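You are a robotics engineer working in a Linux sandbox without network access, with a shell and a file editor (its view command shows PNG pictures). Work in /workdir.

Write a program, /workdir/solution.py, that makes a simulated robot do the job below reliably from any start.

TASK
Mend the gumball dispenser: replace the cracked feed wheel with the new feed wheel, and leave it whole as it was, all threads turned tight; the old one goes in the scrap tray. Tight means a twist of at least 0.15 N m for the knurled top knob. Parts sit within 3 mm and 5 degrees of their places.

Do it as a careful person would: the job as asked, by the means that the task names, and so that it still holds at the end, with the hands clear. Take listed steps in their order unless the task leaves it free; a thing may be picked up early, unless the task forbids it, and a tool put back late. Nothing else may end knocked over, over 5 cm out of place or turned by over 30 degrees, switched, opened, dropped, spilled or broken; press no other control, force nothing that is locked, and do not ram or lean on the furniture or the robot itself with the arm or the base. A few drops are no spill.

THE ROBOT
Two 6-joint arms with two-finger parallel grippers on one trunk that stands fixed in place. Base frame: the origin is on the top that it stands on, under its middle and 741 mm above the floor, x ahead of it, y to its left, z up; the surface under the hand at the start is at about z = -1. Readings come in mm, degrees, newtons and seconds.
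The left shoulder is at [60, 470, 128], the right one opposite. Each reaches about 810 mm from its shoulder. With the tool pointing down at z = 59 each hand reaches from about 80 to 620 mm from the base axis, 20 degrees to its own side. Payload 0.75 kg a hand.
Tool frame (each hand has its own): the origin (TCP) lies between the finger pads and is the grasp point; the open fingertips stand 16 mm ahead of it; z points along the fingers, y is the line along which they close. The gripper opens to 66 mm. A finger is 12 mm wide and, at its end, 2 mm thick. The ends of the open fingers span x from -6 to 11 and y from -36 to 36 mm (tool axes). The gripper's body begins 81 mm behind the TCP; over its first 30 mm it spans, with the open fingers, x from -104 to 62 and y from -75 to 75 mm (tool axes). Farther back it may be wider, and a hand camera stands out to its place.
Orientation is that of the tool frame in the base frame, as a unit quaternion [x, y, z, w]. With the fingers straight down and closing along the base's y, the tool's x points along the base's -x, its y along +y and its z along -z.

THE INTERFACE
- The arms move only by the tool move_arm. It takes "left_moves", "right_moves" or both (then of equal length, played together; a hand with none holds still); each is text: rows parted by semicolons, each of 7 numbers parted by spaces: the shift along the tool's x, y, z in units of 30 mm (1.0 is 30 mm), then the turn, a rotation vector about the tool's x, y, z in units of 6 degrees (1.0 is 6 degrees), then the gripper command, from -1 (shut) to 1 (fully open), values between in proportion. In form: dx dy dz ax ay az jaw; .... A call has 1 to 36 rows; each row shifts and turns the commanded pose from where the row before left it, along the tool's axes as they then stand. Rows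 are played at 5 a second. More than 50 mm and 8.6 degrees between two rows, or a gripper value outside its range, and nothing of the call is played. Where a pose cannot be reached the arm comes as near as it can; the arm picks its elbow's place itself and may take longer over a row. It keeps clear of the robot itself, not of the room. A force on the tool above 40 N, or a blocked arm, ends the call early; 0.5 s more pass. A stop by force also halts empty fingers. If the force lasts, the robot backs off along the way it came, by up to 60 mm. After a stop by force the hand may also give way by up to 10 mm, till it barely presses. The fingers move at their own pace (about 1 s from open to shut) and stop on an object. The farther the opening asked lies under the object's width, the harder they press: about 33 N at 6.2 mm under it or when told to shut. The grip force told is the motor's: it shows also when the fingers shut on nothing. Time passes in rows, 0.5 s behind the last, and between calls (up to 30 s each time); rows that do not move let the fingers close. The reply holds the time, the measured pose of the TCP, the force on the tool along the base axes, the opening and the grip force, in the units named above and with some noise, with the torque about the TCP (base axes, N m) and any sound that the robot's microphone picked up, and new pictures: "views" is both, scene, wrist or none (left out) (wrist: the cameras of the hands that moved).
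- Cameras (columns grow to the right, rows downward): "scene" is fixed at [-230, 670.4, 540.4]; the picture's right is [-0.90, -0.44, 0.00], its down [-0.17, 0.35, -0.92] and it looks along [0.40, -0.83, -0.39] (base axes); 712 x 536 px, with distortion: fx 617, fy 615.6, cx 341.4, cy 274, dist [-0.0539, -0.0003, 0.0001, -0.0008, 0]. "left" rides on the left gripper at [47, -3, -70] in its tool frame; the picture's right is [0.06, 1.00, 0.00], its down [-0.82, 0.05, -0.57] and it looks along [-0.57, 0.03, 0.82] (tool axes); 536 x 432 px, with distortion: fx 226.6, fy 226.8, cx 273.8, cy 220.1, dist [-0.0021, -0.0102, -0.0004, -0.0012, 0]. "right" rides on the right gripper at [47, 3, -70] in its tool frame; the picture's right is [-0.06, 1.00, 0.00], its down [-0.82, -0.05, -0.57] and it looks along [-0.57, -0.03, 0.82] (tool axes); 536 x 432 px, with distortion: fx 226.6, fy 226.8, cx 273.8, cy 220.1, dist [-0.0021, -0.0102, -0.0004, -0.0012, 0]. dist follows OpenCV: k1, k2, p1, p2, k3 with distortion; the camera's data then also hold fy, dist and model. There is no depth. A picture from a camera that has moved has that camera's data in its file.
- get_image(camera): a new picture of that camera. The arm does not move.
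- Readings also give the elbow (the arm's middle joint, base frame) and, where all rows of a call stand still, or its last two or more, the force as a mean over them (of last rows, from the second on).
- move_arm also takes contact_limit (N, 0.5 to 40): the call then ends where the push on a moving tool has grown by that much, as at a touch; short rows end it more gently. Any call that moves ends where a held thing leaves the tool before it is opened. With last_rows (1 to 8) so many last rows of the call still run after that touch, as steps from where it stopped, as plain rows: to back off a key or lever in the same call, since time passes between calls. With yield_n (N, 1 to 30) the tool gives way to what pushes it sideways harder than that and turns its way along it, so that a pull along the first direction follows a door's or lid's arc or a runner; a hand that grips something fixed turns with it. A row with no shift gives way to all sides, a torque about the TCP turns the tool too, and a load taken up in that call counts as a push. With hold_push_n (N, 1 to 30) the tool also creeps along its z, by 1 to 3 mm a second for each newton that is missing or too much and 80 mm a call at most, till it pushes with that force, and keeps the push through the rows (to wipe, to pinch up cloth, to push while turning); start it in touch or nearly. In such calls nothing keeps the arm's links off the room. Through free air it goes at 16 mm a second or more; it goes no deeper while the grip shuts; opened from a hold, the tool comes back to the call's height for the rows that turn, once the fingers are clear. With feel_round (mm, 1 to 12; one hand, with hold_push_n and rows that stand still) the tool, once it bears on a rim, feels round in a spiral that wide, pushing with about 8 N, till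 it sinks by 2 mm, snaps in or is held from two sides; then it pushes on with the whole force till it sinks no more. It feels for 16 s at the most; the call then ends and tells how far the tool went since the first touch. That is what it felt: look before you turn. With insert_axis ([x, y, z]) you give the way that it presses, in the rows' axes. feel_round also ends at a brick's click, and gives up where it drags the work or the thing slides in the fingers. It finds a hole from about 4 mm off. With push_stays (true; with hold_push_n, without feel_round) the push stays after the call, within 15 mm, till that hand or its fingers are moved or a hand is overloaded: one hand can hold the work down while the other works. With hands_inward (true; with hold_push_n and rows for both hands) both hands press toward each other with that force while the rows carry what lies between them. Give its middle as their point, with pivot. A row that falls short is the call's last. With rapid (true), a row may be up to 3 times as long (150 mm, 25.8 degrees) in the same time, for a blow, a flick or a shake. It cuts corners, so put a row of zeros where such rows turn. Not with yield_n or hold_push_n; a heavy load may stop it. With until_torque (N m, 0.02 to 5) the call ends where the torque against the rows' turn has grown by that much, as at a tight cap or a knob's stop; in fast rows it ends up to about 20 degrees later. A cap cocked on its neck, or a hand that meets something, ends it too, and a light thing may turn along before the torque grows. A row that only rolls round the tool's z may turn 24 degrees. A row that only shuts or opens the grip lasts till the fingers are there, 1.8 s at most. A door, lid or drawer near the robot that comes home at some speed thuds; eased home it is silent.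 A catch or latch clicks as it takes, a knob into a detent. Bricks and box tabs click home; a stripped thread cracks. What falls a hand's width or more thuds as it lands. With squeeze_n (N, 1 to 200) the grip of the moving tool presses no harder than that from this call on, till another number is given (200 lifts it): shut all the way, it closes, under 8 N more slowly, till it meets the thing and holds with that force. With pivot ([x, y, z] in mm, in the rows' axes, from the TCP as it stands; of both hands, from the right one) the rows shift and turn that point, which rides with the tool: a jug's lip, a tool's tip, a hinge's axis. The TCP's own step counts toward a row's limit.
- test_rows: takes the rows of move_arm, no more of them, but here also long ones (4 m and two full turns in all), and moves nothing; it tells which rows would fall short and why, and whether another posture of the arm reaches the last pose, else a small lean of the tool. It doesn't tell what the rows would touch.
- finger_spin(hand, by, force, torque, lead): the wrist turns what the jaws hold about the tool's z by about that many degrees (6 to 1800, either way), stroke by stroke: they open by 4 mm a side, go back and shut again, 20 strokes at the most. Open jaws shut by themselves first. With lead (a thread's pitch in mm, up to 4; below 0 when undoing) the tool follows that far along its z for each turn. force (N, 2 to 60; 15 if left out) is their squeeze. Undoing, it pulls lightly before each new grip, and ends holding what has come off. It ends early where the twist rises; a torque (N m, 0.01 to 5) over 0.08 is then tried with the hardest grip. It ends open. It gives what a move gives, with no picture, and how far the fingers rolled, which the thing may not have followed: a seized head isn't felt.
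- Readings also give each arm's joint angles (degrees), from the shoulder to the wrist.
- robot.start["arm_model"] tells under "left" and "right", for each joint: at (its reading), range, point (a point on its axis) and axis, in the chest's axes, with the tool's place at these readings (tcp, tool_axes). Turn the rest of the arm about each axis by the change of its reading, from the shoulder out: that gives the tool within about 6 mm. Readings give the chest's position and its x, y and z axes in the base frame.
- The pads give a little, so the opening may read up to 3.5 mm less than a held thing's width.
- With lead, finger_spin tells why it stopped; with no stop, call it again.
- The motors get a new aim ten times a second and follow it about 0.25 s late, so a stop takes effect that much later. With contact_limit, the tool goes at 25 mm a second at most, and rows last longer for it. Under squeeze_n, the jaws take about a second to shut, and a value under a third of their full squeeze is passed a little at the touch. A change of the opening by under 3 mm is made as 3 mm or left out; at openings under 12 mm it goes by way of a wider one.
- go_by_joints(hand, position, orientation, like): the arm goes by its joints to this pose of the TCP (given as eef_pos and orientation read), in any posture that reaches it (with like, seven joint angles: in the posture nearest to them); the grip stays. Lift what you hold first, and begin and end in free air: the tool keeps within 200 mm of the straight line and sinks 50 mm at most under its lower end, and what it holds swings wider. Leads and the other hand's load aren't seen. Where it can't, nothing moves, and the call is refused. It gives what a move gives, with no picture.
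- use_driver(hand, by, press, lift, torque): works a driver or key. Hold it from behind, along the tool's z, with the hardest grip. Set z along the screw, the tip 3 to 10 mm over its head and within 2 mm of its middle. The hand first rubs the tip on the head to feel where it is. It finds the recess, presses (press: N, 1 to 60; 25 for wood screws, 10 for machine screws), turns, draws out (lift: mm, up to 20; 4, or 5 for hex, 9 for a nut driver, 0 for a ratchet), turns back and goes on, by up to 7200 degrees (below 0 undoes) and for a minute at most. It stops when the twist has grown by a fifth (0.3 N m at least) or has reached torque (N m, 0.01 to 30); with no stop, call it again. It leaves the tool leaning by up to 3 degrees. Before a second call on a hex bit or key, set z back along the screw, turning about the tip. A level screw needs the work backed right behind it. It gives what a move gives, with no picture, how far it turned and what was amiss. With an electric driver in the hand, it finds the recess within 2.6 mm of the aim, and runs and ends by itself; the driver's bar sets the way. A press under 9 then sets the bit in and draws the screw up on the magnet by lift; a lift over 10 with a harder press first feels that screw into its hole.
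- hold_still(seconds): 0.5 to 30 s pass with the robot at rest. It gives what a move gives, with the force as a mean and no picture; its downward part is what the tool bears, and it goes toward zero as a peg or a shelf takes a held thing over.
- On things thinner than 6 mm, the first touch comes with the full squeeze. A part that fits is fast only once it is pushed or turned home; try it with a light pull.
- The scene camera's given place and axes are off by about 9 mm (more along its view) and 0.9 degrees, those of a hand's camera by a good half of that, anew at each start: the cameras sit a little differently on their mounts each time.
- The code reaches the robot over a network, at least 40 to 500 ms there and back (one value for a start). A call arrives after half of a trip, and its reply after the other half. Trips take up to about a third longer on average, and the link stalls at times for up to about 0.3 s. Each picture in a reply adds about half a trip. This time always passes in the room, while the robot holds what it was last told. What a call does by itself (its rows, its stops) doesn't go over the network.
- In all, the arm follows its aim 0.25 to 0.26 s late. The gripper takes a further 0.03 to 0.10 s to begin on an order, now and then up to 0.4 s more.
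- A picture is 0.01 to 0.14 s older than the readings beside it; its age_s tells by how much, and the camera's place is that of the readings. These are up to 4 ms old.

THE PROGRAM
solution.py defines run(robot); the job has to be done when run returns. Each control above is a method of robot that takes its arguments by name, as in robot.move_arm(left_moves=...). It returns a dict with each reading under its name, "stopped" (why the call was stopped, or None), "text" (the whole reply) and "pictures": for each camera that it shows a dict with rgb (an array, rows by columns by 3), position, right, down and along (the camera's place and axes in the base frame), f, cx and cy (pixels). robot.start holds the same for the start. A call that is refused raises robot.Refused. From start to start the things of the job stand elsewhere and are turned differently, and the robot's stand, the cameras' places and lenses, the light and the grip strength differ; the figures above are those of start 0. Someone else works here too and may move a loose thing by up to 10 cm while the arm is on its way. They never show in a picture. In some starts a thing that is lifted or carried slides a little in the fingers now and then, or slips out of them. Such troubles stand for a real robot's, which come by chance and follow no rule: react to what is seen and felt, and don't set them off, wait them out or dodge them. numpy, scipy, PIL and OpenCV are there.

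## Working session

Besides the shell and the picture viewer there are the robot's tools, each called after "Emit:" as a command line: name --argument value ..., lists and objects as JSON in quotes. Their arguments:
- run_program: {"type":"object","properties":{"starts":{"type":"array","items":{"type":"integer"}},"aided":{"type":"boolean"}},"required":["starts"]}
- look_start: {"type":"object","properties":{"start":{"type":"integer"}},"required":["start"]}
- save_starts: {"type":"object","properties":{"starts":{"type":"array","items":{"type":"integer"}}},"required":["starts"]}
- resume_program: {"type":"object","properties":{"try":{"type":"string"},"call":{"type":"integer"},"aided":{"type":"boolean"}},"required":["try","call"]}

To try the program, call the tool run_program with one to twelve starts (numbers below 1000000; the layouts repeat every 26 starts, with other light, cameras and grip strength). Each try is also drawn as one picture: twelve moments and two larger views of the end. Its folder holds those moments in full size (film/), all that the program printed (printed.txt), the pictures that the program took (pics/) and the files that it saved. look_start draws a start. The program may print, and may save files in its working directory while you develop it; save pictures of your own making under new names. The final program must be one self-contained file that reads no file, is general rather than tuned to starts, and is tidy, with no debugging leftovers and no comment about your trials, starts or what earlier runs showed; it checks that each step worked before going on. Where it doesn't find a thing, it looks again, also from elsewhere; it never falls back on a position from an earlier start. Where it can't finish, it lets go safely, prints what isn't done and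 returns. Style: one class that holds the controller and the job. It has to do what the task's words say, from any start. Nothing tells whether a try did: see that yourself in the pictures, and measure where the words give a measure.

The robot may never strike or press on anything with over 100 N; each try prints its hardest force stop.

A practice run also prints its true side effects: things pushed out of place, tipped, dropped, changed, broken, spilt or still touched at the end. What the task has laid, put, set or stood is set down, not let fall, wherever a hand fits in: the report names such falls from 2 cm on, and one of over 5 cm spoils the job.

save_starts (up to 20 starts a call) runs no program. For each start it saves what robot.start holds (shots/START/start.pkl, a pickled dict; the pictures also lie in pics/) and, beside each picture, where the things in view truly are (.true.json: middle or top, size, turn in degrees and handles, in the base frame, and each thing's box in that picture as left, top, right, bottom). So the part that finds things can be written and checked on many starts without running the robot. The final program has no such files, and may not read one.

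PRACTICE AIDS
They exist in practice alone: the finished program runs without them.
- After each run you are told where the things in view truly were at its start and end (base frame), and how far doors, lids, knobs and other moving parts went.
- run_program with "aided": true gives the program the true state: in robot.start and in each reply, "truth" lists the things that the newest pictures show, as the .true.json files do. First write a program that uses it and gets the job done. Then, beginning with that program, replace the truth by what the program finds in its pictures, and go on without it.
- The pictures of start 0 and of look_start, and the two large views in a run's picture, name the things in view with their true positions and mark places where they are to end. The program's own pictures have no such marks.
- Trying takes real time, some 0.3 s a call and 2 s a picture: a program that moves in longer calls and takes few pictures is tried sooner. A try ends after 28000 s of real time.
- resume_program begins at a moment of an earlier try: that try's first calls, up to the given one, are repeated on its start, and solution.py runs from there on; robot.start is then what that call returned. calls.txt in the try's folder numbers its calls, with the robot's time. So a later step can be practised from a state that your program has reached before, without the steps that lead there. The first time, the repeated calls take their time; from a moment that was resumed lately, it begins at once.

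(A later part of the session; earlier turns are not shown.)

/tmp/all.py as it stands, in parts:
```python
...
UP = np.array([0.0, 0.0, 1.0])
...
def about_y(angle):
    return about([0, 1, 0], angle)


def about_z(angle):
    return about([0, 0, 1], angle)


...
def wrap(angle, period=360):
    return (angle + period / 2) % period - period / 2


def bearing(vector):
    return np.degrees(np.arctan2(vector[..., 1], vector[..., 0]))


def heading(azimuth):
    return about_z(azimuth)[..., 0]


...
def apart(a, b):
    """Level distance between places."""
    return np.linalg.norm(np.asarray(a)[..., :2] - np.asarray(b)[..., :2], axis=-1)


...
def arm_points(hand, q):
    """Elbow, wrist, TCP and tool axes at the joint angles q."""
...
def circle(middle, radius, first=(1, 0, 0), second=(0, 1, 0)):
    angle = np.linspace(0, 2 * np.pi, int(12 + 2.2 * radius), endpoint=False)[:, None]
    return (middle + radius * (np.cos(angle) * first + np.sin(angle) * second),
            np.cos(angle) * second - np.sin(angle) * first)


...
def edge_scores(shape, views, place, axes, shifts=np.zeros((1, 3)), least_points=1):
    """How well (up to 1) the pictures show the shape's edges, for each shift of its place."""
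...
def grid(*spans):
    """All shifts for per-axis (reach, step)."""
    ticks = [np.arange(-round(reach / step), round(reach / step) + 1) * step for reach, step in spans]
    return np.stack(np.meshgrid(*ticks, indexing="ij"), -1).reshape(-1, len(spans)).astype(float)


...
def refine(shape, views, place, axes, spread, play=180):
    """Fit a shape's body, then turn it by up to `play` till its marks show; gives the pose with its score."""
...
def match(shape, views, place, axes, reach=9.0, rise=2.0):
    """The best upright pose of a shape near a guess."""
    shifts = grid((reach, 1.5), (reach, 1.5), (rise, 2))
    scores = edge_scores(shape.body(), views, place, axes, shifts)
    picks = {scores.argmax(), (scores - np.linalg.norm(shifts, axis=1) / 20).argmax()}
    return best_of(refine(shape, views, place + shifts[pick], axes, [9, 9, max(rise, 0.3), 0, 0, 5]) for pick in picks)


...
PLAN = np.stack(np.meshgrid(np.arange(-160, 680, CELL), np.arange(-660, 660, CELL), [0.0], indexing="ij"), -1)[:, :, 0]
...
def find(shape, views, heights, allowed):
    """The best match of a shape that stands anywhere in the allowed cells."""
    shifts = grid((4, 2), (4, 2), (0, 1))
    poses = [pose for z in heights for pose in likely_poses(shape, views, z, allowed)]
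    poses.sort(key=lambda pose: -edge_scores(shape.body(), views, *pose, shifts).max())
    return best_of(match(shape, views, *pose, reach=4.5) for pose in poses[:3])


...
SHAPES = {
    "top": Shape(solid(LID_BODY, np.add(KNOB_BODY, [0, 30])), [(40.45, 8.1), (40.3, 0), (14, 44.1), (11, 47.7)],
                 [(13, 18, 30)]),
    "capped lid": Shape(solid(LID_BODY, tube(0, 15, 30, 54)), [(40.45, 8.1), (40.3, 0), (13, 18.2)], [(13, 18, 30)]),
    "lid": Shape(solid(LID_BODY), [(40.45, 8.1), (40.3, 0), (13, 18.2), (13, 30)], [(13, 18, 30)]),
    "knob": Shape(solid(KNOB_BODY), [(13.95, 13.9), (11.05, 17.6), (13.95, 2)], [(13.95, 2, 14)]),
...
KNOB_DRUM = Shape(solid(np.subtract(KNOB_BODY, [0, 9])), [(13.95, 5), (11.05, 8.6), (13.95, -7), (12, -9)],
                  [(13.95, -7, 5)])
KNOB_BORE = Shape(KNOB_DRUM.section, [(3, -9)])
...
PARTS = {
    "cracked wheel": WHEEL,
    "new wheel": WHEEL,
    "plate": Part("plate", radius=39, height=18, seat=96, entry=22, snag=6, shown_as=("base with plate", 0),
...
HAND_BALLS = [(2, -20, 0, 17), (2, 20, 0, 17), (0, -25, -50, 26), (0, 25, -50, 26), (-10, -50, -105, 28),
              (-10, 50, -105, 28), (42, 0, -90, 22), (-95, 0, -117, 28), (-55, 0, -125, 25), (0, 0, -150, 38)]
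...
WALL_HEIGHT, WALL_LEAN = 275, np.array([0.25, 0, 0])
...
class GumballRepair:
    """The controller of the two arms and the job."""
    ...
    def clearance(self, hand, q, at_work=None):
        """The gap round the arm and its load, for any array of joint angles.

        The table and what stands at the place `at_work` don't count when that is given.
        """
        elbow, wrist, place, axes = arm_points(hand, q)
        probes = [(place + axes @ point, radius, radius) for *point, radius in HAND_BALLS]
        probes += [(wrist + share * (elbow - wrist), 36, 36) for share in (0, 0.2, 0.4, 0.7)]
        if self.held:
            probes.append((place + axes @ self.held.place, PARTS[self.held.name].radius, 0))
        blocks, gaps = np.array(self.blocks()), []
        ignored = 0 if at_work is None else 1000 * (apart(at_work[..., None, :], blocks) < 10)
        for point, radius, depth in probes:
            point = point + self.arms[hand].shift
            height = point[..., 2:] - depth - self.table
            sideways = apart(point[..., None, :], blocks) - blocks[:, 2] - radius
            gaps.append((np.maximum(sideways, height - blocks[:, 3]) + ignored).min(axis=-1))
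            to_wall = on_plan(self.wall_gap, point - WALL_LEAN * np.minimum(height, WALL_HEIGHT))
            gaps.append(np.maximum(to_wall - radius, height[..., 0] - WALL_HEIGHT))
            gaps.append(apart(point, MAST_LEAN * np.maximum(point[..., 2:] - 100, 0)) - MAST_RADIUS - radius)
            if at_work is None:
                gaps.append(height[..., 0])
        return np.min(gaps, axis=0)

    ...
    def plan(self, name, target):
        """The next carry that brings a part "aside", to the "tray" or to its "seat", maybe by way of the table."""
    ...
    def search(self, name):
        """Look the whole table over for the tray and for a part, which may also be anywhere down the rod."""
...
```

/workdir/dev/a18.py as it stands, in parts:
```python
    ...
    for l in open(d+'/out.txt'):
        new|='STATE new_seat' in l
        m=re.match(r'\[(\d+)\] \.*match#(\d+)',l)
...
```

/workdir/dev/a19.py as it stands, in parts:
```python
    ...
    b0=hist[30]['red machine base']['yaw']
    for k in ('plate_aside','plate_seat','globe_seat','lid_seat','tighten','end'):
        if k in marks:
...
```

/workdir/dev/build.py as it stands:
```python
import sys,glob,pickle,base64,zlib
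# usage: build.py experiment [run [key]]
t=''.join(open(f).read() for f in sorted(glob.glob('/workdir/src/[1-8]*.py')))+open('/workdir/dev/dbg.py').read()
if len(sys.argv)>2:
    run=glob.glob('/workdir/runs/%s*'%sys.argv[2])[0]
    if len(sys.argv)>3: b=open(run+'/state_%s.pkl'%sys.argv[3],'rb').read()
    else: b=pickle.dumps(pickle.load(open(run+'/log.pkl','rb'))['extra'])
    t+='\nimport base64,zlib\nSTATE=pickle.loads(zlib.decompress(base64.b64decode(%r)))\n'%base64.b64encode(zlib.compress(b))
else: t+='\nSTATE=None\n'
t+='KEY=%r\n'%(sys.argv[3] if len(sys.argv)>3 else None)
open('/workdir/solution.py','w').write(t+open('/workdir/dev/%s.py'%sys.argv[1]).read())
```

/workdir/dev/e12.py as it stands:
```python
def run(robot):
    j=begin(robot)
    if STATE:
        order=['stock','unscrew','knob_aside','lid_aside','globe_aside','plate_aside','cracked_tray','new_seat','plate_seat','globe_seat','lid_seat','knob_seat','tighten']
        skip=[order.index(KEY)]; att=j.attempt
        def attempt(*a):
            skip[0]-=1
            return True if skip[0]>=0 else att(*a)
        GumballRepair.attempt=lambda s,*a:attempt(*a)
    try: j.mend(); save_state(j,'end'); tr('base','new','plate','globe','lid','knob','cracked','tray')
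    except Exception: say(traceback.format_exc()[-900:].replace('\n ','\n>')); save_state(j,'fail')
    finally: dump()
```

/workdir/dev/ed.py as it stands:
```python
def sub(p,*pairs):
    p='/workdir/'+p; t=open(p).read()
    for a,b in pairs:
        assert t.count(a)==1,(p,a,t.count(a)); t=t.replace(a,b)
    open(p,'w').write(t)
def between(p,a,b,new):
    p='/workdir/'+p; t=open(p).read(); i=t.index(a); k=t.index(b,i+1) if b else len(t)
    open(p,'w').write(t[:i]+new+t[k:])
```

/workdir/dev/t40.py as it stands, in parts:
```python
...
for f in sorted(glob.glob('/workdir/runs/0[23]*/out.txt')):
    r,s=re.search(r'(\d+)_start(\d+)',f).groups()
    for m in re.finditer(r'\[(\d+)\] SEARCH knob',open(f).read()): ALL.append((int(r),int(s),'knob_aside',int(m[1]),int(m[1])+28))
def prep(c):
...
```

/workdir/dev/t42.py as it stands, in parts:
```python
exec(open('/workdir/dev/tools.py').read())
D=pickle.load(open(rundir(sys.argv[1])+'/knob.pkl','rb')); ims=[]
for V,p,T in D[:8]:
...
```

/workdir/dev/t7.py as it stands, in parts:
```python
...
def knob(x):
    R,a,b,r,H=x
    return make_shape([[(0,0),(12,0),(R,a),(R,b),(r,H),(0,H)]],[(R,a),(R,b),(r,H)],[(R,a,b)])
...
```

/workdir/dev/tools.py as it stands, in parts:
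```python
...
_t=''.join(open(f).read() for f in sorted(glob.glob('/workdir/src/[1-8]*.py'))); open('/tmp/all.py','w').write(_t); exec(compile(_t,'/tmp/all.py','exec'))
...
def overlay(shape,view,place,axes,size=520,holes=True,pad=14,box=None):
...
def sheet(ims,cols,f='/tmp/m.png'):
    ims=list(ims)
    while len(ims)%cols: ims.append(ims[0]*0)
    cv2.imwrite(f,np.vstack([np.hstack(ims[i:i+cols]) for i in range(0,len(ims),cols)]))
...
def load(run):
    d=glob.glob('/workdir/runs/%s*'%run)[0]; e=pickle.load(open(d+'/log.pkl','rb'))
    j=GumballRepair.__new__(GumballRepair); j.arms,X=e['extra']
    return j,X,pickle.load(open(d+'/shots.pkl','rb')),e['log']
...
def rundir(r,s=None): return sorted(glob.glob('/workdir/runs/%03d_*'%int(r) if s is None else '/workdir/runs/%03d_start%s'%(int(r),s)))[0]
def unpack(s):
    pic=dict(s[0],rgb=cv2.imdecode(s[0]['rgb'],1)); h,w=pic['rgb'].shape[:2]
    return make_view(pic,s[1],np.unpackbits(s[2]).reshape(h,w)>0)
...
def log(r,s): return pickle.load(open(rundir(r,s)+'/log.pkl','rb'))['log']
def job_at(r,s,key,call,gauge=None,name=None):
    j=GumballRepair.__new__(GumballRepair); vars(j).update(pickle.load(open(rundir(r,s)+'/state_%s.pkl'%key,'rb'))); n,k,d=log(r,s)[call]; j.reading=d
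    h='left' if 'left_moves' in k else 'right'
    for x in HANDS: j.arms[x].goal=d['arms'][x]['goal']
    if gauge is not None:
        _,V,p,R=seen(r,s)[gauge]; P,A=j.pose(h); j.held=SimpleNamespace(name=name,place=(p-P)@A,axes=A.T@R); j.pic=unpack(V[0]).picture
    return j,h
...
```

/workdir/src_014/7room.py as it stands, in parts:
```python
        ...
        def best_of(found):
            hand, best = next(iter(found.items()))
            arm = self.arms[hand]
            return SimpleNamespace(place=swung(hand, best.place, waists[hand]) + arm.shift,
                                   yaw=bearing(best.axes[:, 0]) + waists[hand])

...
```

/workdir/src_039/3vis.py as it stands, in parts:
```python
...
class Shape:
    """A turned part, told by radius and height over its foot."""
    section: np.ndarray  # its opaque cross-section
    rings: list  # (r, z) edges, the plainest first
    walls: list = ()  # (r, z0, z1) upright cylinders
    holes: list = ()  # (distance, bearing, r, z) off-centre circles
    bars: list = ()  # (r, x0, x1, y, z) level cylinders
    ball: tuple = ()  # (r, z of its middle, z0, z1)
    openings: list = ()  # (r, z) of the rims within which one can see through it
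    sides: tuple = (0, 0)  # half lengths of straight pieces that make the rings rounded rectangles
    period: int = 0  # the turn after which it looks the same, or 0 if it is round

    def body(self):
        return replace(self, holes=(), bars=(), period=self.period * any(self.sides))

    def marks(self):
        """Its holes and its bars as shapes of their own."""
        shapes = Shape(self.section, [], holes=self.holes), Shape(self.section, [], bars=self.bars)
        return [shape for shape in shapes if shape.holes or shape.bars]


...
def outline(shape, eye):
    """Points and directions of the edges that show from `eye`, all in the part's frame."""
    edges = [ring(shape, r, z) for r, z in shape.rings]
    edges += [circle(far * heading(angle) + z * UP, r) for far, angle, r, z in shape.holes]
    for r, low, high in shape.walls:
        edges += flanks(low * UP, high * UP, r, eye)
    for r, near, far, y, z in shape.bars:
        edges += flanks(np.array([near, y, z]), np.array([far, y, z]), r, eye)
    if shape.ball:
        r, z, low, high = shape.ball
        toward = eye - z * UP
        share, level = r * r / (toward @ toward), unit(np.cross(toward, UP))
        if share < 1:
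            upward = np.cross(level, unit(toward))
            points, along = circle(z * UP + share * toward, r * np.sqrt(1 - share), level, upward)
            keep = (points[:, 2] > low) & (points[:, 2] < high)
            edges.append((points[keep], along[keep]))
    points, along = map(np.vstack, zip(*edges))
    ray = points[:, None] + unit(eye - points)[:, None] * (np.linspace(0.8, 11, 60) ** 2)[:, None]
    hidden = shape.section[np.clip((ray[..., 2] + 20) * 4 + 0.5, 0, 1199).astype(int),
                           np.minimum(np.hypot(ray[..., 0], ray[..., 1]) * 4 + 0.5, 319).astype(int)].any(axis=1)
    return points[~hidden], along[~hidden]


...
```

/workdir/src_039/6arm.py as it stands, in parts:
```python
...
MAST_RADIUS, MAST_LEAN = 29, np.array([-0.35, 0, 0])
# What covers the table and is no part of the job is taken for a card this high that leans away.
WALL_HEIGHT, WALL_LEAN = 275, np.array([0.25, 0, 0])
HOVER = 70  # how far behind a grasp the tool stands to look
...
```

Emit:
resume_program --try "033_start682" --call 143 --aided true

```text
start 682: the program ran to its end; ended at 417 s after 43 calls; force stops 0; side effects: none; picture: runs/042_start682/film.png
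truly, at the start (base frame, mm): red machine base middle [246.0, -17.0, 113.0], turned -97.0 degrees; new feed wheel middle [177.0, -231.0, 14.0], turned -24.0 degrees; brush plate middle [249.0, -18.0, 104.0], turned -97.0 degrees; gumball globe middle [249.0, -18.0, 141.0], turned -97.0 degrees; globe lid middle [249.0, -18.0, 204.0], turned -97.0 degrees; knurled top knob middle [249.0, -18.0, 227.0], turned -97.0 degrees; cracked feed wheel middle [249.0, -18.0, 102.0], turned -97.0 degrees; scrap tray top [196.0, 234.0, 3.0], turned 28.0 degrees; leaflet middle [417.0, -330.0, 131.0], turned -72.0 degrees; scrap tray middle [196.0, 234.0, 13.0], turned -62.0 degrees; gumball refill jar middle [481.0, 413.0, 64.0], turned -86.0 degrees
truly, at the end (base frame, mm): red machine base middle [246.0, -17.0, 113.0], turned -96.0 degrees; new feed wheel middle [177.0, -231.0, 14.0], turned -24.0 degrees; brush plate middle [249.0, -18.0, 104.0], turned -96.0 degrees; gumball globe middle [249.0, -18.0, 141.0], turned -96.0 degrees; globe lid middle [249.0, -18.0, 204.0], turned -96.0 degrees; knurled top knob middle [344.0, 409.0, 13.0], turned 10.0 degrees; cracked feed wheel middle [249.0, -18.0, 102.0], turned -96.0 degrees; scrap tray top [196.0, 234.0, 3.0], turned 28.0 degrees; gumball refill jar middle [496.0, 401.0, 64.0], turned -86.0 degrees; scrap tray middle [196.0, 234.0, 13.0], turned -62.0 degrees; leaflet middle [417.0, -330.0, 131.0], turned -72.0 degrees
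14 top [ 0.  0. -1.] at [457.4 207.1  -2.3] true [453.0, 206.0, 8.0] 133.0 0
Traceback (most recent call last):
  File "solution.py", line 1745, in run
    top=j.read_fallen_knob(); T=TRUTH[KN]
  File "solution.py", line 1534, in read_fallen_knob
    views = self.look_from_sides(knob.place, 65, 80)
  File "solution.py", line 1681, in w
    try: r=f(j,*a,**k)
           ~^^^^^^^^^^
  File "solution.py", line 1240, in look_from_sides
    self.travel(hand, places[side], axes[side])
    ~~~~~~~~~~~^^^^^^^^^^^^^^^^^^^^^^^^^^^^^^^^
  File "solution.py", line 1681, in w
    try: r=f(j,*a,**k)
           ~^^^^^^^^^^
  File "solution.py", line 1070, in travel
    raise Mishap("there is no clear way for the arm")
<run_path>.Mishap: there is no clear way for the arm
```

```bash
cd /workdir && python3 dev/build.py e20 033_start709 lid_aside
```

```text
(no output)
```

Emit:
resume_program --try "033_start709" --call 128 --aided true

```text
start 709: the program ran to its end; ended at 1113 s after 283 calls; force stops 0; side effects: none; picture: runs/043_start709/film.png
truly, at the start (base frame, mm): red machine base middle [206.0, 12.0, 104.0], turned -98.0 degrees; new feed wheel middle [18.0, -196.0, 5.0], turned -18.0 degrees; brush plate middle [209.0, 12.0, 95.0], turned -98.0 degrees; gumball globe middle [209.0, 12.0, 132.0], turned -98.0 degrees; globe lid middle [209.0, 12.0, 195.0], turned -98.0 degrees; knurled top knob middle [209.0, 12.0, 219.0], turned -98.0 degrees; cracked feed wheel middle [209.0, 12.0, 93.0], turned -98.0 degrees; scrap tray top [217.0, 298.0, -6.0], turned 34.0 degrees; leaflet middle [395.0, -405.0, 123.0], turned -79.0 degrees; scrap tray middle [217.0, 298.0, 4.0], turned -56.0 degrees; gumball refill jar middle [525.0, 340.0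, 55.0], turned -94.0 degrees
truly, at the end (base frame, mm): red machine base middle [206.0, 13.0, 104.0], turned -98.0 degrees; new feed wheel middle [18.0, -196.0, 5.0], turned -18.0 degrees; brush plate middle [209.0, 12.0, 95.0], turned -98.0 degrees; gumball globe middle [209.0, 12.0, 132.0], turned -98.0 degrees; globe lid middle [209.0, 12.0, 195.0], turned -98.0 degrees; knurled top knob middle [400.0, 257.0, -1.0], turned 134.0 degrees; cracked feed wheel middle [209.0, 12.0, 93.0], turned -98.0 degrees; scrap tray top [217.0, 298.0, -6.0], turned 34.0 degrees; scrap tray middle [217.0, 298.0, 4.0], turned -56.0 degrees; gumball refill jar middle [535.0, 345.0, 55.0], turned -93.0 degrees; leaflet middle [395.0, -405.0, 123.0], turned -79.0 degrees
14 top [ 0.  0. -1.] at [428.8 180.   -8. ] true [428.0, 177.0, -1.0] 125.0 0
46 top [-1.  -0.2 -0. ] at [ 43.5 233.9  -9. ] true [44.0, 236.0, 4.0] -80.0 90
79 top [ 0.  0. -1.] at [400.9 260.   -7.7] true [401.0, 258.0, -1.0] 40.0 180
114 top [0.8 0.6 0. ] at [ 40.4 239.4  -9. ] true [41.0, 241.0, 4.0] 129.0 90
145 top [ 0.  0. -1.] at [400.5 259.7  -7.6] true [401.0, 257.0, -1.0] 136.0 0
182 top [-0.8 -0.6 -0. ] at [ 40.5 240.   -9. ] true [41.0, 242.0, 4.0] -50.0 90
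215 top [ 0.  0. -1.] at [398.5 260.5  -7.6] true [399.0, 258.0, -1.0] 43.0 180
250 top [0.8 0.6 0. ] at [ 41.4 237.9  -9.3] true [42.0, 240.0, 4.0] 129.0 90
283 top [-0. -0. -1.] at [400.1 259.5  -7.7] true [400.0, 257.0, -1.0] 134.0 0
```

```bash
cd /workdir && cat > dev/t43.py <<'E'
import warnings; warnings.simplefilter('ignore')
exec(open('/workdir/dev/tools.py').read())
ims=[]
for r,s in ((42,682),(43,709)):
    j=GumballRepair.__new__(GumballRepair); vars(j).update(pickle.load(open(rundir(33,s)+'/state_lid_aside.pkl','rb'))); L=log(r,s); last=None
    im=np.dstack([(j.wall_gap>0)*120,(j.floor_gap>0)*120,j.wall_gap*0]).astype(np.uint8); px=lambda p:tuple(((np.array(p)[:2]-PLAN[0,0,:2])/2).astype(int)[::-1].tolist())
    for i,(n,k,d) in enumerate(L):
        for t in d.get('truth') or []:
            if 'jar' in t['name']:
                if last is None: print(t); cv2.circle(im,px(t['centre']),int(t['size'][0]/4),(0,0,255))
                elif apart(last,t['centre'])>1.5:
                    q=d['arms']['left']['goal']; e,w,p,A=arm_points('left',q); print(i,d['stack'][-3:],t['centre'],'tcp',p,'z',A[:,2],'x',A[:,0],'gap',j.clearance('left',q,p))
                    for *b,rr in HAND_BALLS: cv2.circle(im,px(p+A@b),rr//2,(255,255,255))
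                last=t['centre']
    ims.append(im[::-1,::-1])
sheet(ims,2)
# jar / leaflet movement in whole runs
import re
for f in sorted(glob.glob('/workdir/runs/0[23]*/log.pkl')):
    if not re.search('0(26|30|31|33)_',f): continue
    C={}
    for n,k,d in pickle.load(open(f,'rb'))['log']:
        for t in d.get('truth') or []:
            if 'jar' in t['name'] or 'leaf' in t['name']: C.setdefault(t['name'],[]).append(t['centre'])
    print(f.split('/')[-2],[(n[-3:],c[0][:2],int(apart(c[0],c[-1]))) for n,c in sorted(C.items())][:1],[int(apart(c[0],c[-1])) for n,c in sorted(C.items())][1:],end='; ')
E
python3 dev/t43.py
```

```text
{'name': 'gumball refill jar', 'centre': [481.0, 413.0, 64.0], 'size': [96.0, 96.0, 130.0], 'yaw': -86.0, 'tilt': 0, 'foot_top_z': [-1.0, 129.0]}
41 ['travel', 'play', 'send'] [496.0, 401.0, 64.0] tcp [400.13 436.63  50.34] z [-0. -0. -1.] x [ 0.87  0.5  -0.  ] gap 8.0
{'name': 'gumball refill jar', 'centre': [525.0, 340.0, 55.0], 'size': [96.0, 96.0, 130.0], 'yaw': -94.0, 'tilt': 0, 'foot_top_z': [-10.0, 120.0]}
74 ['travel', 'play', 'send'] [534.0, 345.0, 55.0] tcp [463.76 262.23  41.59] z [-0. -0. -1.] x [ 1. -0. -0.] gap 16.0
026_start15 [('jar', [470.0, 365.0], 0)] [0]; 026_start16 [('jar', [445.0, 371.0], 0)] [0]; 026_start17 [('jar', [418.0, 333.0], 0)] [0]; 026_start18 [('jar', [504.0, 295.0], 0)] [0]; 026_start19 [('jar', [493.0, 361.0], 0)] [0]; 026_start20 [('jar', [482.0, 360.0], 0)] [0]; 026_start21 [('jar', [403.0, 366.0], 0)] [0]; 026_start22 [('jar', [417.0, 433.0], 0)] [0]; 026_start23 [('jar', [534.0, 303.0], 0)] [0]; 026_start24 [('jar', [514.0, 316.0], 0)] [0]; 026_start25 [('jar', [461.0, 366.0], 0)] [0]; 030_start104 [('jar', [481.0, 355.0], 0)] [0]; 030_start161 [('jar', [481.0, 346.0], 0)] [0]; 030_start216 [('jar',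 [493.0, 295.0], 0)] [0]; 030_start245 [('jar', [421.0, 487.0], 0)] [0]; 030_start300 [('jar', [459.0, 382.0], 0)] [0]; 030_start433 [('jar', [418.0, 333.0], 0)] [0]; 031_start245 [('jar', [421.0, 487.0], 0)] [0]; 031_start517 [('jar', [534.0, 303.0], 0)] [0]; 033_start520 [('jar', [481.0, 355.0], 0)] [0]; 033_start547 [('jar', [460.0, 361.0], 0)] [0]; 033_start574 [('jar', [492.0, 310.0], 0)] [0]; 033_start601 [('jar', [462.0, 260.0], 0)] [0]; 033_start628 [('jar', [433.0, 356.0], 0)] [0]; 033_start655 [('jar', [481.0, 346.0], 0)] [0]; 033_start682 [('jar', [481.0, 413.0], 0)] [0]; 033_start709 [('jar', [525.0, 340.0], 0)] [0]; 033_start736 [('jar', [444.0, 346.0], 0)] [0]; 033_start763 [('jar', [507.0, 254.0], 0)] [0]; 033_start790 [('jar', [466.0, 333.0], 0)] [0]; 033_start817 [('jar', [421.0, 487.0], 0)] [0]; 
```

View /tmp/m.png

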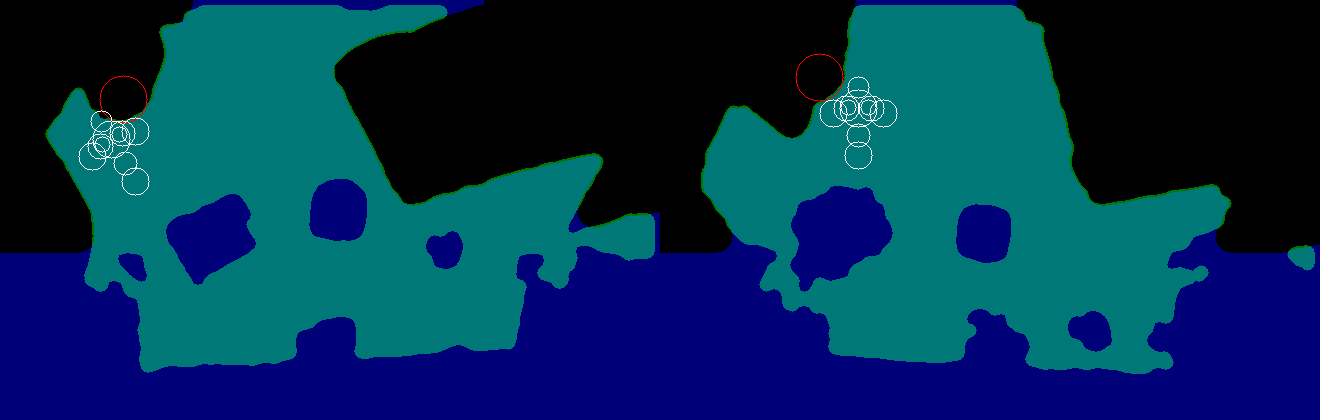

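```bash
cd /workdir && cat > dev/t44.py <<'E'
import warnings; warnings.simplefilter('ignore')
exec(open('/workdir/dev/tools.py').read())
import re,multiprocessing as mp
Old=GumballRepair
t2=_t.replace("point - WALL_LEAN * np.minimum(height, WALL_HEIGHT))","point - WALL_LEAN * np.minimum(height, WALL_HEIGHT) * (height > 135))"); assert t2!=_t
G={}; exec(t2,G); New=G['GumballRepair']
runs={}
for f in sorted(glob.glob('/workdir/runs/0[23]*/state_tighten.pkl')):
    r,s=map(int,re.search(r'(\d+)_start(\d+)',f).groups())
    if len(glob.glob(rundir(r,s)+'/state_*'))>=13: runs[s%26]=(r,s)
KEYS={'knob_aside':('knob','aside'),'lid_aside':('lid','aside'),'globe_aside':('globe','aside'),'plate_aside':('plate','aside'),'cracked_tray':('cracked wheel','tray'),'new_seat':('new wheel','seat'),'plate_seat':('plate','seat')}
def one(rs):
    out=[]
    for k,a in KEYS.items():
        P=[]
        for C in (Old,New):
            j=C.__new__(C); vars(j).update(pickle.load(open(rundir(*rs)+'/state_%s.pkl'%k,'rb')))
            try: P.append(j.plan(*a))
            except Exception as e: P.append(SimpleNamespace(cost=np.inf,place=np.zeros(3)))
        if abs(P[0].cost-P[1].cost)>.3: out.append('%s %.1f->%.1f'%(k,P[0].cost,P[1].cost))
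    return rs,out
with mp.Pool(2) as P:
    for rs,o in P.map(one,list(runs.values())): print(rs,*o,end='; ')
E
timeout 560 python3 dev/t44.py
```

```text
(33, 520); (33, 547); (33, 574) knob_aside 3.5->4.1; (33, 655); (33, 682); (33, 736); (33, 790); (33, 817) new_seat 6.3->6.7; (23, 12) plate_aside 9.6->10.0; (23, 13); (30, 300); (33, 601); (33, 628); (33, 709); (33, 763); (26, 15); (26, 16); (30, 433); (26, 18); (26, 19); (26, 20) new_seat 2.5->3.4; (26, 21); (26, 22); (31, 517); (26, 24) plate_seat 3.0->3.6; (26, 25); 
```

```bash
cd /workdir && python3 - <<'E'
exec(open('dev/ed.py').read())
sub('src/6arm.py',('''# What covers the table and is no part of the job is taken for a card this high that leans away.
WALL_HEIGHT, WALL_LEAN = 275, np.array([0.25, 0, 0])''','''# What covers the table and is no part of the job counts as a wall: plumb as high as a jar, then leaning as a leaflet.
WALL_PLUMB, WALL_HEIGHT, WALL_LEAN = 135, 275, np.array([0.25, 0, 0])'''))
sub('src/7room.py',("point - WALL_LEAN * np.minimum(height, WALL_HEIGHT))","point - WALL_LEAN * height.clip(0, WALL_HEIGHT) * (height > WALL_PLUMB))"))
E
cat > dev/t45.py <<'E'
exec(open('/workdir/dev/tools.py').read())
ims=[]
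for r in (40,41,42,43):
  for V,p,T in pickle.load(open(rundir(r)+'/knob.pkl','rb')):
    views=[unpack(v) for v in V]; t=time.time(); p[2]=T['centre'][2]-(14 if 45<T['tilt']<135 else 9)+2
    rests = [(9, np.eye(3)), (9, about_y(180)), *((14, about_z(yaw) @ about_y(90)) for yaw in range(0, 360, 20))]
    F=[match(KNOB_DRUM, views, p + height * UP, axes, reach=15) for height, axes in rests]; s=best_of(F[2:]); f=s if 45<T['tilt']<135 else best_of(F[:2])
    B=[[edge_scores(KNOB_BORE,[v],f.place,f.axes@about_y(flip),grid((1.5,.75),(1.5,.75),(1.5,.75)),4).max() for v in views] for flip in (0,180)]
    print(r,T['tilt'],'up %.2f inv %.2f side %.2f'%(F[0].score,F[1].score,s.score),'yaw',int(wrap(bearing(s.axes[:,2])-T['yaw'])),'at',f.place-T['centre'],'bores',*np.array(B),'%.1f'%(time.time()-t))
    if r>40: ims.append(overlay(KNOB_DRUM,views[0],f.place,f.axes,300))
sheet(ims,5)
E
python3 dev/t45.py
```

```text
40 0 up 0.47 inv 0.35 side 0.24 yaw -179 at [ 1.03 -6.36  1.02] bores [0. 0. 0.] [0.26 0.13 0.29] 1.9
40 86 up 0.26 inv 0.29 side 0.26 yaw 0 at [ 5.57 -2.64  1.42] bores [0.32 0.   0.  ] [0.   0.43 0.38] 1.8
40 0 up 0.40 inv 0.30 side 0.24 yaw -101 at [ 1.47 -6.33  1.26] bores [0. 0. 0.] [0.45 0.39 0.12] 1.8
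40 86 up 0.27 inv 0.26 side 0.33 yaw -91 at [ 5.85 -4.48  2.24] bores [0.   0.65 0.77] [0.12 0.   0.  ] 1.8
40 180 up 0.32 inv 0.34 side 0.27 yaw 139 at [ 0.4  -2.76  3.55] bores [0.93 0.5  0.66] [0. 0. 0.] 1.8
40 90 up 0.30 inv 0.27 side 0.41 yaw -90 at [ 5.85 -4.93  2.11] bores [0.96 0.   0.  ] [0.   0.79 0.24] 1.8
40 0 up 0.25 inv 0.25 side 0.20 yaw 13 at [ 4.12 -3.46  4.07] bores [0. 0. 0.] [0.09 0.39 0.28] 1.9
40 90 up 0.29 inv 0.31 side 0.37 yaw -89 at [ 5.89 -4.96  2.26] bores [0.   0.7  0.86] [0.05 0.   0.  ] 1.8
40 180 up 0.59 inv 0.58 side 0.31 yaw -107 at [ 1.54 -5.93  2.64] bores [0. 0. 0.] [0.93 0.94 0.88] 1.9
41 0 up 0.56 inv 0.44 side 0.26 yaw -171 at [-4.25 -2.35  1.74] bores [0. 0. 0.] [0.17 0.26 0.29] 1.8
41 90 up 0.31 inv 0.32 side 0.46 yaw 89 at [-4.33 -0.27  2.91] bores [0.   0.94 0.66] [0.19 0.   0.  ] 1.9
41 180 up 0.57 inv 0.60 side 0.39 yaw -35 at [-4.48 -2.1   1.94] bores [0.51 0.96 0.8 ] [0. 0. 0.] 1.8
41 90 up 0.25 inv 0.28 side 0.38 yaw 92 at [-4.43 -0.68  2.99] bores [0.9  0.   0.75] [0.   0.17 0.  ] 1.9
41 0 up 0.52 inv 0.41 side 0.26 yaw 21 at [-4.11 -2.36  1.85] bores [0. 0. 0.] [0.13 0.06 0.33] 1.8
41 90 up 0.25 inv 0.24 side 0.37 yaw 93 at [-4.22 -0.48  3.26] bores [0.   0.93 0.  ] [0.13 0.   0.26] 1.8
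41 180 up 0.56 inv 0.58 side 0.39 yaw 124 at [-4.57 -1.91  1.78] bores [0.95 0.93 0.93] [0. 0. 0.] 1.8
41 90 up 0.25 inv 0.29 side 0.37 yaw 90 at [-5.02 -1.47  3.  ] bores [0.91 0.   0.73] [0.   0.19 0.  ] 1.9
41 0 up 0.54 inv 0.42 side 0.30 yaw 119 at [-4.85 -1.87  1.9 ] bores [0. 0. 0.] [0.14 0.04 0.42] 1.9
42 0 up 0.48 inv 0.21 side 0.26 yaw 25 at [ 4.43  0.96 -1.12] bores [0. 0. 0.] [0.12 0.05 0.1 ] 1.8
43 0 up 0.42 inv 0.32 side 0.24 yaw 36 at [0.83 2.97 2.01] bores [0. 0. 0.] [0.16 0.06 0.33] 1.7
43 90 up 0.31 inv 0.33 side 0.43 yaw -89 at [-0.62 -1.83  0.98] bores [0.   0.91 0.56] [0.18 0.   0.  ] 1.8
43 180 up 0.49 inv 0.53 side 0.32 yaw -40 at [-0.1   2.03  2.3 ] bores [0.87 0.95 0.96] [0. 0. 0.] 1.8
43 90 up 0.28 inv 0.28 side 0.43 yaw -88 at [-0.59 -1.6   1.09] bores [0.94 0.   0.  ] [0.   0.39 0.17] 1.7
43 0 up 0.43 inv 0.30 side 0.21 yaw 83 at [-0.49  2.68  2.44] bores [0. 0. 0.] [0.2  0.05 0.11] 1.9
43 90 up 0.27 inv 0.34 side 0.45 yaw -89 at [-0.56 -2.04  0.97] bores [0.   0.65 0.85] [0.15 0.   0.  ] 1.8
43 180 up 0.49 inv 0.55 side 0.34 yaw 117 at [-0.53  2.46  2.44] bores [0.89 0.94 0.95] [0. 0. 0.] 1.8
43 90 up 0.27 inv 0.27 side 0.43 yaw -88 at [-0.62 -2.06  0.76] bores [0.95 0.   0.  ] [0.   0.58 0.11] 1.8
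43 0 up 0.43 inv 0.30 side 0.22 yaw 87 at [0.06 2.45 2.33] bores [0. 0. 0.] [0.17 0.02 0.16] 1.8
```

View /tmp/m.png

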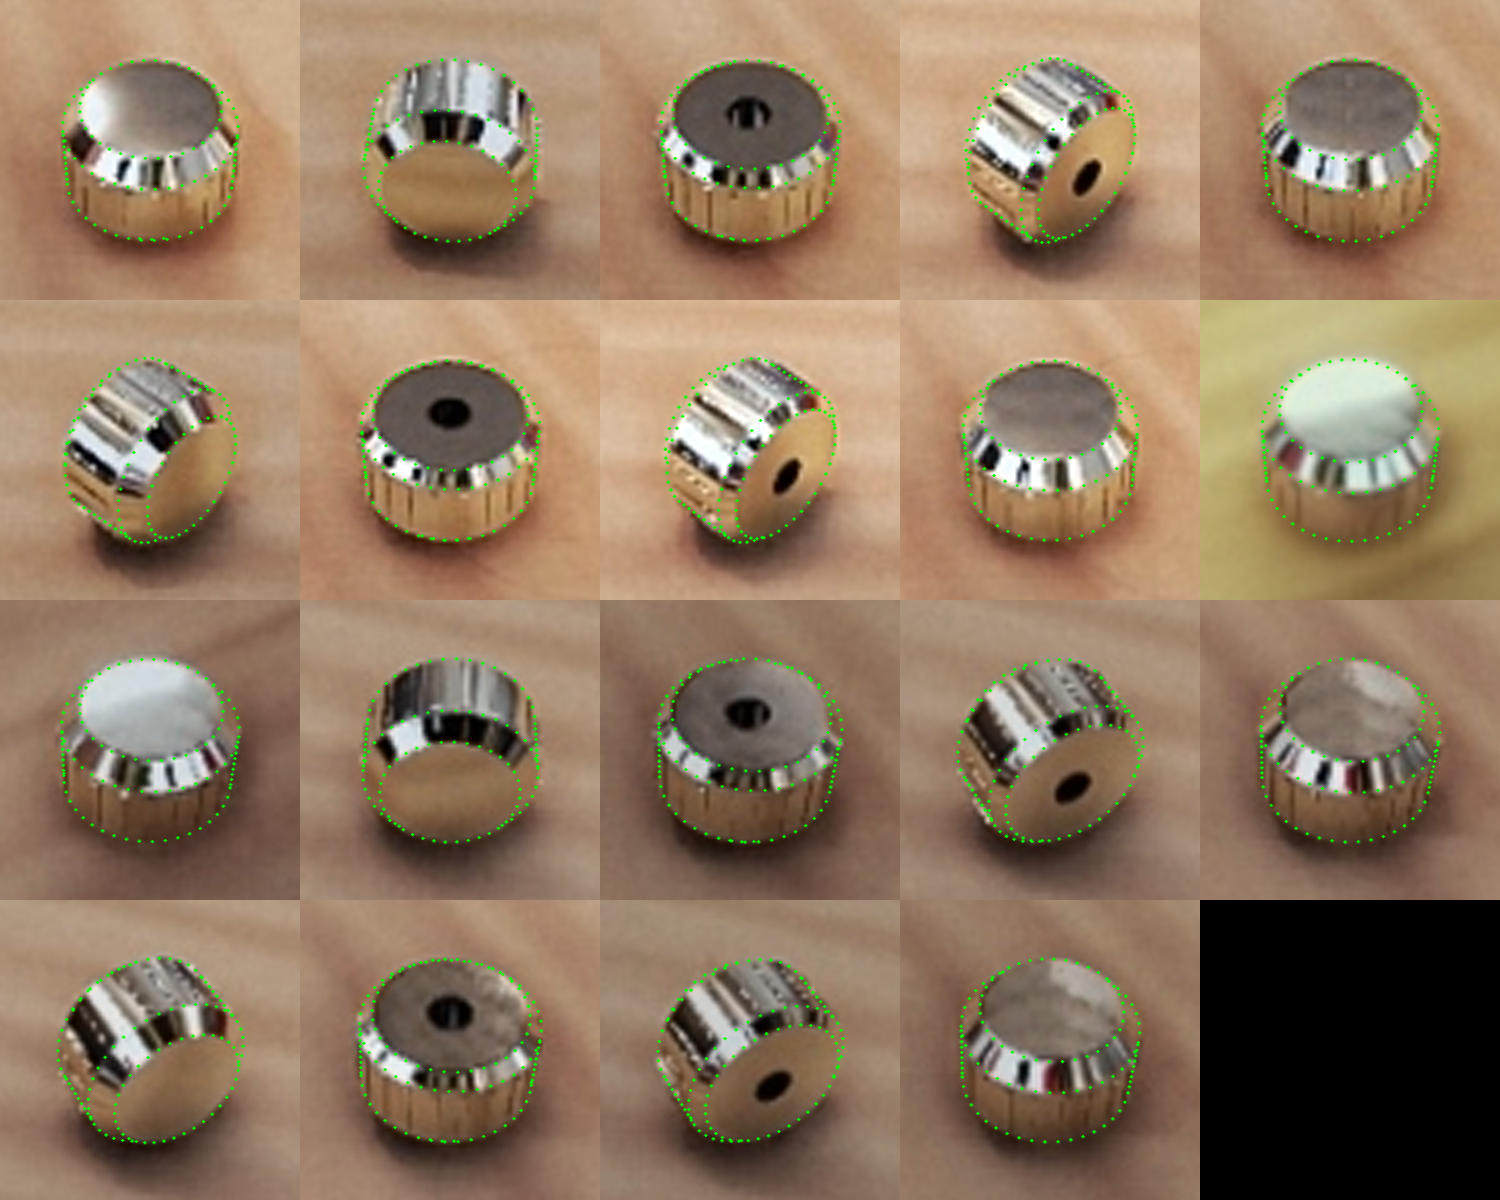

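```bash
cd /workdir && cat > dev/t45.py <<'E'
exec(open('/workdir/dev/tools.py').read())
import multiprocessing as mp
DR=replace(KNOB_DRUM,rings=KNOB_DRUM.rings+2*[(3,-9)])
def one(a):
    r,V,p,T=a
    views=[unpack(v) for v in V]; t=time.time(); p[2]=T['centre'][2]-(14 if 45<T['tilt']<135 else 9)+2
    rests = [(9, np.eye(3)), (9, about_y(180)), *((14, about_z(yaw) @ about_y(90)) for yaw in range(0, 360, 20))]
    def fits(p):
        F=[match(DR, views, p + height * UP, axes, reach=15) for height, axes in rests]
        for f in F: f.score=np.mean([match(DR,[v],f.place,f.axes,reach=3,rise=0).score for v in views])
        return F
    F=fits(p); s=best_of(F[2:]); o=best_of(f for f in F[2:] if f.axes[:,2]@s.axes[:,2]<.8)
    return '%d %3d up %.2f inv %.2f side %.2f other %.2f yaw %d  empty %.2f %.1fs'%(r,T['tilt'],F[0].score,F[1].score,s.score,o.score,int(wrap(bearing(s.axes[:,2])-T['yaw'])),best_of(fits(p+[35,25,0])).score,time.time()-t)
with mp.Pool(2) as P: print('\n'.join(P.map(one,[(r,*x) for r in (40,41,42,43) for x in pickle.load(open(rundir(r)+'/knob.pkl','rb'))])))
E
OMP_NUM_THREADS=1 python3 dev/t45.py
```

```text
40   0 up 0.47 inv 0.30 side 0.29 other 0.26 yaw -118  empty 0.08 7.5s
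40  86 up 0.27 inv 0.26 side 0.31 other 0.27 yaw -96  empty 0.20 7.7s
40   0 up 0.41 inv 0.25 side 0.32 other 0.31 yaw 157  empty 0.13 7.5s
40  86 up 0.29 inv 0.26 side 0.39 other 0.32 yaw -90  empty 0.10 7.5s
40 180 up 0.58 inv 0.50 side 0.31 other 0.28 yaw 35  empty 0.12 7.7s
40  90 up 0.31 inv 0.25 side 0.43 other 0.34 yaw -90  empty 0.10 7.6s
40   0 up 0.42 inv 0.22 side 0.28 other 0.25 yaw -64  empty 0.11 7.8s
40  90 up 0.31 inv 0.27 side 0.43 other 0.36 yaw -89  empty 0.15 7.3s
40 180 up 0.58 inv 0.65 side 0.34 other 0.32 yaw -88  empty 0.11 7.6s
41   0 up 0.56 inv 0.37 side 0.32 other 0.30 yaw 111  empty 0.10 7.6s
41  90 up 0.38 inv 0.34 side 0.52 other 0.34 yaw 89  empty 0.18 7.2s
41 180 up 0.56 inv 0.62 side 0.37 other 0.37 yaw 124  empty 0.08 7.3s
41  90 up 0.27 inv 0.27 side 0.47 other 0.32 yaw 90  empty 0.16 7.5s
41   0 up 0.53 inv 0.32 side 0.31 other 0.29 yaw -22  empty 0.07 7.6s
41  90 up 0.30 inv 0.29 side 0.45 other 0.33 yaw 91  empty 0.17 7.3s
41 180 up 0.55 inv 0.66 side 0.36 other 0.35 yaw -16  empty 0.09 7.4s
41  90 up 0.28 inv 0.23 side 0.45 other 0.32 yaw 90  empty 0.15 7.5s
41   0 up 0.54 inv 0.34 side 0.30 other 0.30 yaw 119  empty 0.08 7.1s
42   0 up 0.49 inv 0.23 side 0.28 other 0.25 yaw 25  empty 0.07 7.3s
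43   0 up 0.43 inv 0.29 side 0.27 other 0.25 yaw -165  empty 0.11 7.5s
43  90 up 0.38 inv 0.33 side 0.51 other 0.35 yaw -92  empty 0.13 7.3s
43 180 up 0.47 inv 0.62 side 0.31 other 0.30 yaw 18  empty 0.08 7.2s
43  90 up 0.29 inv 0.28 side 0.47 other 0.31 yaw -88  empty 0.13 7.2s
43   0 up 0.42 inv 0.28 side 0.25 other 0.24 yaw 82  empty 0.08 7.5s
43  90 up 0.30 inv 0.28 side 0.48 other 0.34 yaw -90  empty 0.15 7.3s
43 180 up 0.48 inv 0.64 side 0.33 other 0.33 yaw 117  empty 0.07 7.0s
43  90 up 0.29 inv 0.28 side 0.48 other 0.32 yaw -88  empty 0.16 7.3s
43   0 up 0.42 inv 0.28 side 0.27 other 0.25 yaw 47  empty 0.09 7.4s
```

```bash
cd /workdir && python3 - <<'E'
exec(open('dev/ed.py').read())
sub('src/3vis.py',('''    holes: list = ()  # (dist''','''    flutes: list = ()  # (r, bearing, z0, z1) upright lines
    holes: list = ()  # (dist''')) if 0 else None
E
cat > dev/t45.py <<'E'
exec(open('/workdir/dev/tools.py').read())
import multiprocessing as mp
t2=_t.replace('''    period: int = 0  # the turn after which it looks''','''    flutes: list = ()
    period: int = 0  # the turn after which it looks''').replace('''    if shape.ball:
''','''    for r, z in shape.flutes:
        points = r * heading(np.arange(0, 360, 20)) + z * UP
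        edges.append((points, np.tile(UP, (len(points), 1))))
    if shape.ball:
'''); exec(t2)
D0=replace(KNOB_DRUM,rings=KNOB_DRUM.rings+3*[(3,-9)])
def one(a):
  r,V,p,T=a; out='%d %3d'%(r,T['tilt'])
  for DR in (D0,replace(D0,flutes=[(14,z) for z in (-5,-3,-1,1,3)])):
    views=[unpack(v) for v in V]; t=time.time(); p[2]=T['centre'][2]-(14 if 45<T['tilt']<135 else 9)+2
    rests = [(9, np.eye(3)), (9, about_y(180)), *((14, about_z(yaw) @ about_y(90)) for yaw in range(0, 360, 20))]
    def fits(p):
        return [SimpleNamespace(axes=axes,score=np.mean([match(DR,[v],p + height * UP, axes, reach=15,rise=0).score for v in views])) for height, axes in rests]
    F=fits(p); s=best_of(F[2:]); o=best_of(f for f in F[2:] if f.axes[:,2]@s.axes[:,2]<.8)
    out+=' | up %.2f inv %.2f side %.2f other %.2f yaw %4d  empty %.2f'%(F[0].score,F[1].score,s.score,o.score,int(wrap(bearing(s.axes[:,2])-T['yaw'])),best_of(fits(p+[45,35,0])).score)
  return out
with mp.Pool(2) as P: print('\n'.join(P.map(one,[(r,*x) for r in (40,41,42,43) for x in pickle.load(open(rundir(r)+'/knob.pkl','rb'))[:9 if r==40 else 4]])))
E
OMP_NUM_THREADS=1 python3 dev/t45.py
```

```text
40   0 | up 0.50 inv 0.36 side 0.34 other 0.33 yaw -119  empty 0.10 | up 0.41 inv 0.30 side 0.32 other 0.31 yaw -119  empty 0.12
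40  86 | up 0.34 inv 0.27 side 0.30 other 0.29 yaw  179  empty 0.12 | up 0.25 inv 0.22 side 0.37 other 0.29 yaw  -81  empty 0.11
40   0 | up 0.44 inv 0.29 side 0.34 other 0.32 yaw   99  empty 0.10 | up 0.34 inv 0.25 side 0.32 other 0.31 yaw   99  empty 0.10
40  86 | up 0.32 inv 0.26 side 0.42 other 0.33 yaw  -91  empty 0.14 | up 0.25 inv 0.23 side 0.44 other 0.32 yaw  -91  empty 0.08
40 180 | up 0.30 inv 0.29 side 0.32 other 0.26 yaw   77  empty 0.10 | up 0.21 inv 0.25 side 0.30 other 0.28 yaw   77  empty 0.10
40  90 | up 0.37 inv 0.32 side 0.46 other 0.34 yaw  -92  empty 0.14 | up 0.30 inv 0.21 side 0.51 other 0.39 yaw  -92  empty 0.09
40   0 | up 0.33 inv 0.23 side 0.28 other 0.28 yaw  -44  empty 0.10 | up 0.28 inv 0.23 side 0.30 other 0.25 yaw  -64  empty 0.10
40  90 | up 0.37 inv 0.30 side 0.42 other 0.35 yaw  -91  empty 0.16 | up 0.28 inv 0.26 side 0.47 other 0.36 yaw  -91  empty 0.11
40 180 | up 0.57 inv 0.51 side 0.37 other 0.34 yaw   51  empty 0.11 | up 0.47 inv 0.45 side 0.33 other 0.31 yaw   11  empty 0.10
41   0 | up 0.56 inv 0.37 side 0.36 other 0.34 yaw -169  empty 0.11 | up 0.45 inv 0.32 side 0.35 other 0.31 yaw   91  empty 0.10
41  90 | up 0.39 inv 0.36 side 0.53 other 0.34 yaw   90  empty 0.12 | up 0.29 inv 0.30 side 0.53 other 0.40 yaw   90  empty 0.10
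41 180 | up 0.56 inv 0.63 side 0.41 other 0.35 yaw  -34  empty 0.09 | up 0.49 inv 0.56 side 0.34 other 0.32 yaw  106  empty 0.09
41  90 | up 0.33 inv 0.27 side 0.49 other 0.33 yaw  100  empty 0.13 | up 0.27 inv 0.22 side 0.49 other 0.33 yaw  100  empty 0.09
42   0 | up 0.46 inv 0.31 side 0.37 other 0.35 yaw   67  empty 0.08 | up 0.36 inv 0.27 side 0.35 other 0.33 yaw  167  empty 0.08
43   0 | up 0.43 inv 0.32 side 0.30 other 0.30 yaw -165  empty 0.09 | up 0.34 inv 0.25 side 0.28 other 0.28 yaw   -5  empty 0.09
43  90 | up 0.41 inv 0.32 side 0.51 other 0.32 yaw  -80  empty 0.11 | up 0.31 inv 0.29 side 0.47 other 0.36 yaw  -80  empty 0.14
43 180 | up 0.50 inv 0.65 side 0.35 other 0.32 yaw  120  empty 0.09 | up 0.42 inv 0.56 side 0.30 other 0.28 yaw -140  empty 0.14
43  90 | up 0.36 inv 0.33 side 0.48 other 0.31 yaw  -89  empty 0.10 | up 0.24 inv 0.26 side 0.50 other 0.32 yaw  -89  empty 0.16
```

```bash
cd /workdir && cat > dev/t45.py <<'E'
exec(open('/workdir/dev/tools.py').read())
import multiprocessing as mp
DR=replace(KNOB_DRUM,rings=KNOB_DRUM.rings[:4]+3*[(3,-9)])
def one(a):
    r,V,p,T=a
    views=[unpack(v) for v in V]; t=time.time(); p[2]=T['centre'][2]-(14 if 45<T['tilt']<135 else 9)+2
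    rests = [(9, np.eye(3)), (9, about_y(180)), *((14, about_z(yaw) @ about_y(90)) for yaw in range(0, 360, 20))]
    def fits(p):
        F=[match(DR, views, p + height * UP, axes) for height, axes in rests]
        for f in F: f.score=np.mean([refine(DR,[v],f.place,f.axes,[2,2,2,0,0,5]).score for v in views])
        return F
    c=find(SHAPES['knob'],views,[p[2]],apart(PLAN,p)<120); e=find(SHAPES['knob'],views,[p[2]],(apart(PLAN,p)<200)&(apart(PLAN,T['centre'])>45))
    F=fits(np.r_[c.place[:2],p[2]]); s=best_of(F[2:]); o=best_of(f for f in F[2:] if f.axes[:,2]@s.axes[:,2]<.8)
    return '%d %3d coarse %.2f %d up %.2f inv %.2f side %.2f other %.2f yaw %d  empty %.2f %.1fs'%(r,T['tilt'],c.score,apart(c.place,best_of(F).place),F[0].score,F[1].score,s.score,o.score,int(wrap(bearing(s.axes[:,2])-T['yaw'])),best_of(fits(e.place)).score,time.time()-t)
with mp.Pool(2) as P: print('\n'.join(P.map(one,[(r,*x) for r in (40,41,42,43) for x in pickle.load(open(rundir(r)+'/knob.pkl','rb'))[:9 if r==40 else 4]])))
E
OMP_NUM_THREADS=1 python3 dev/t45.py
```

```text
40   0 coarse 0.47 0 up 0.48 inv 0.27 side 0.23 other 0.22 yaw 0  empty 0.25 6.5s
40  86 coarse 0.26 1 up 0.26 inv 0.24 side 0.30 other 0.27 yaw -92  empty 0.27 6.4s
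40   0 coarse 0.40 0 up 0.41 inv 0.23 side 0.28 other 0.24 yaw -102  empty 0.19 6.4s
40  86 coarse 0.26 1 up 0.27 inv 0.22 side 0.43 other 0.28 yaw -90  empty 0.30 6.5s
40 180 coarse 0.58 0 up 0.57 inv 0.68 side 0.37 other 0.33 yaw 75  empty 0.24 6.1s
40  90 coarse 0.29 5 up 0.30 inv 0.25 side 0.46 other 0.31 yaw -90  empty 0.27 6.4s
40   0 coarse 0.42 0 up 0.43 inv 0.27 side 0.26 other 0.25 yaw -145  empty 0.22 6.3s
40  90 coarse 0.28 1 up 0.29 inv 0.25 side 0.46 other 0.37 yaw -89  empty 0.17 6.3s
40 180 coarse 0.58 0 up 0.57 inv 0.67 side 0.36 other 0.31 yaw 30  empty 0.19 6.3s
41   0 coarse 0.56 0 up 0.56 inv 0.34 side 0.29 other 0.27 yaw -8  empty 0.10 6.5s
41  90 coarse 0.32 3 up 0.34 inv 0.34 side 0.53 other 0.33 yaw 89  empty 0.13 6.6s
41 180 coarse 0.57 0 up 0.56 inv 0.63 side 0.37 other 0.37 yaw -33  empty 0.19 6.1s
41  90 coarse 0.23 8 up 0.27 inv 0.26 side 0.49 other 0.32 yaw 90  empty 0.07 6.7s
42   0 coarse 0.49 0 up 0.49 inv 0.17 side 0.26 other 0.25 yaw 26  empty 0.19 6.4s
43   0 coarse 0.43 0 up 0.43 inv 0.24 side 0.27 other 0.23 yaw -143  empty 0.15 6.4s
43  90 coarse 0.32 2 up 0.33 inv 0.30 side 0.52 other 0.34 yaw -88  empty 0.11 6.3s
43 180 coarse 0.49 0 up 0.49 inv 0.65 side 0.30 other 0.29 yaw 19  empty 0.18 6.3s
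43  90 coarse 0.28 2 up 0.28 inv 0.23 side 0.49 other 0.31 yaw -88  empty 0.16 6.6s
```

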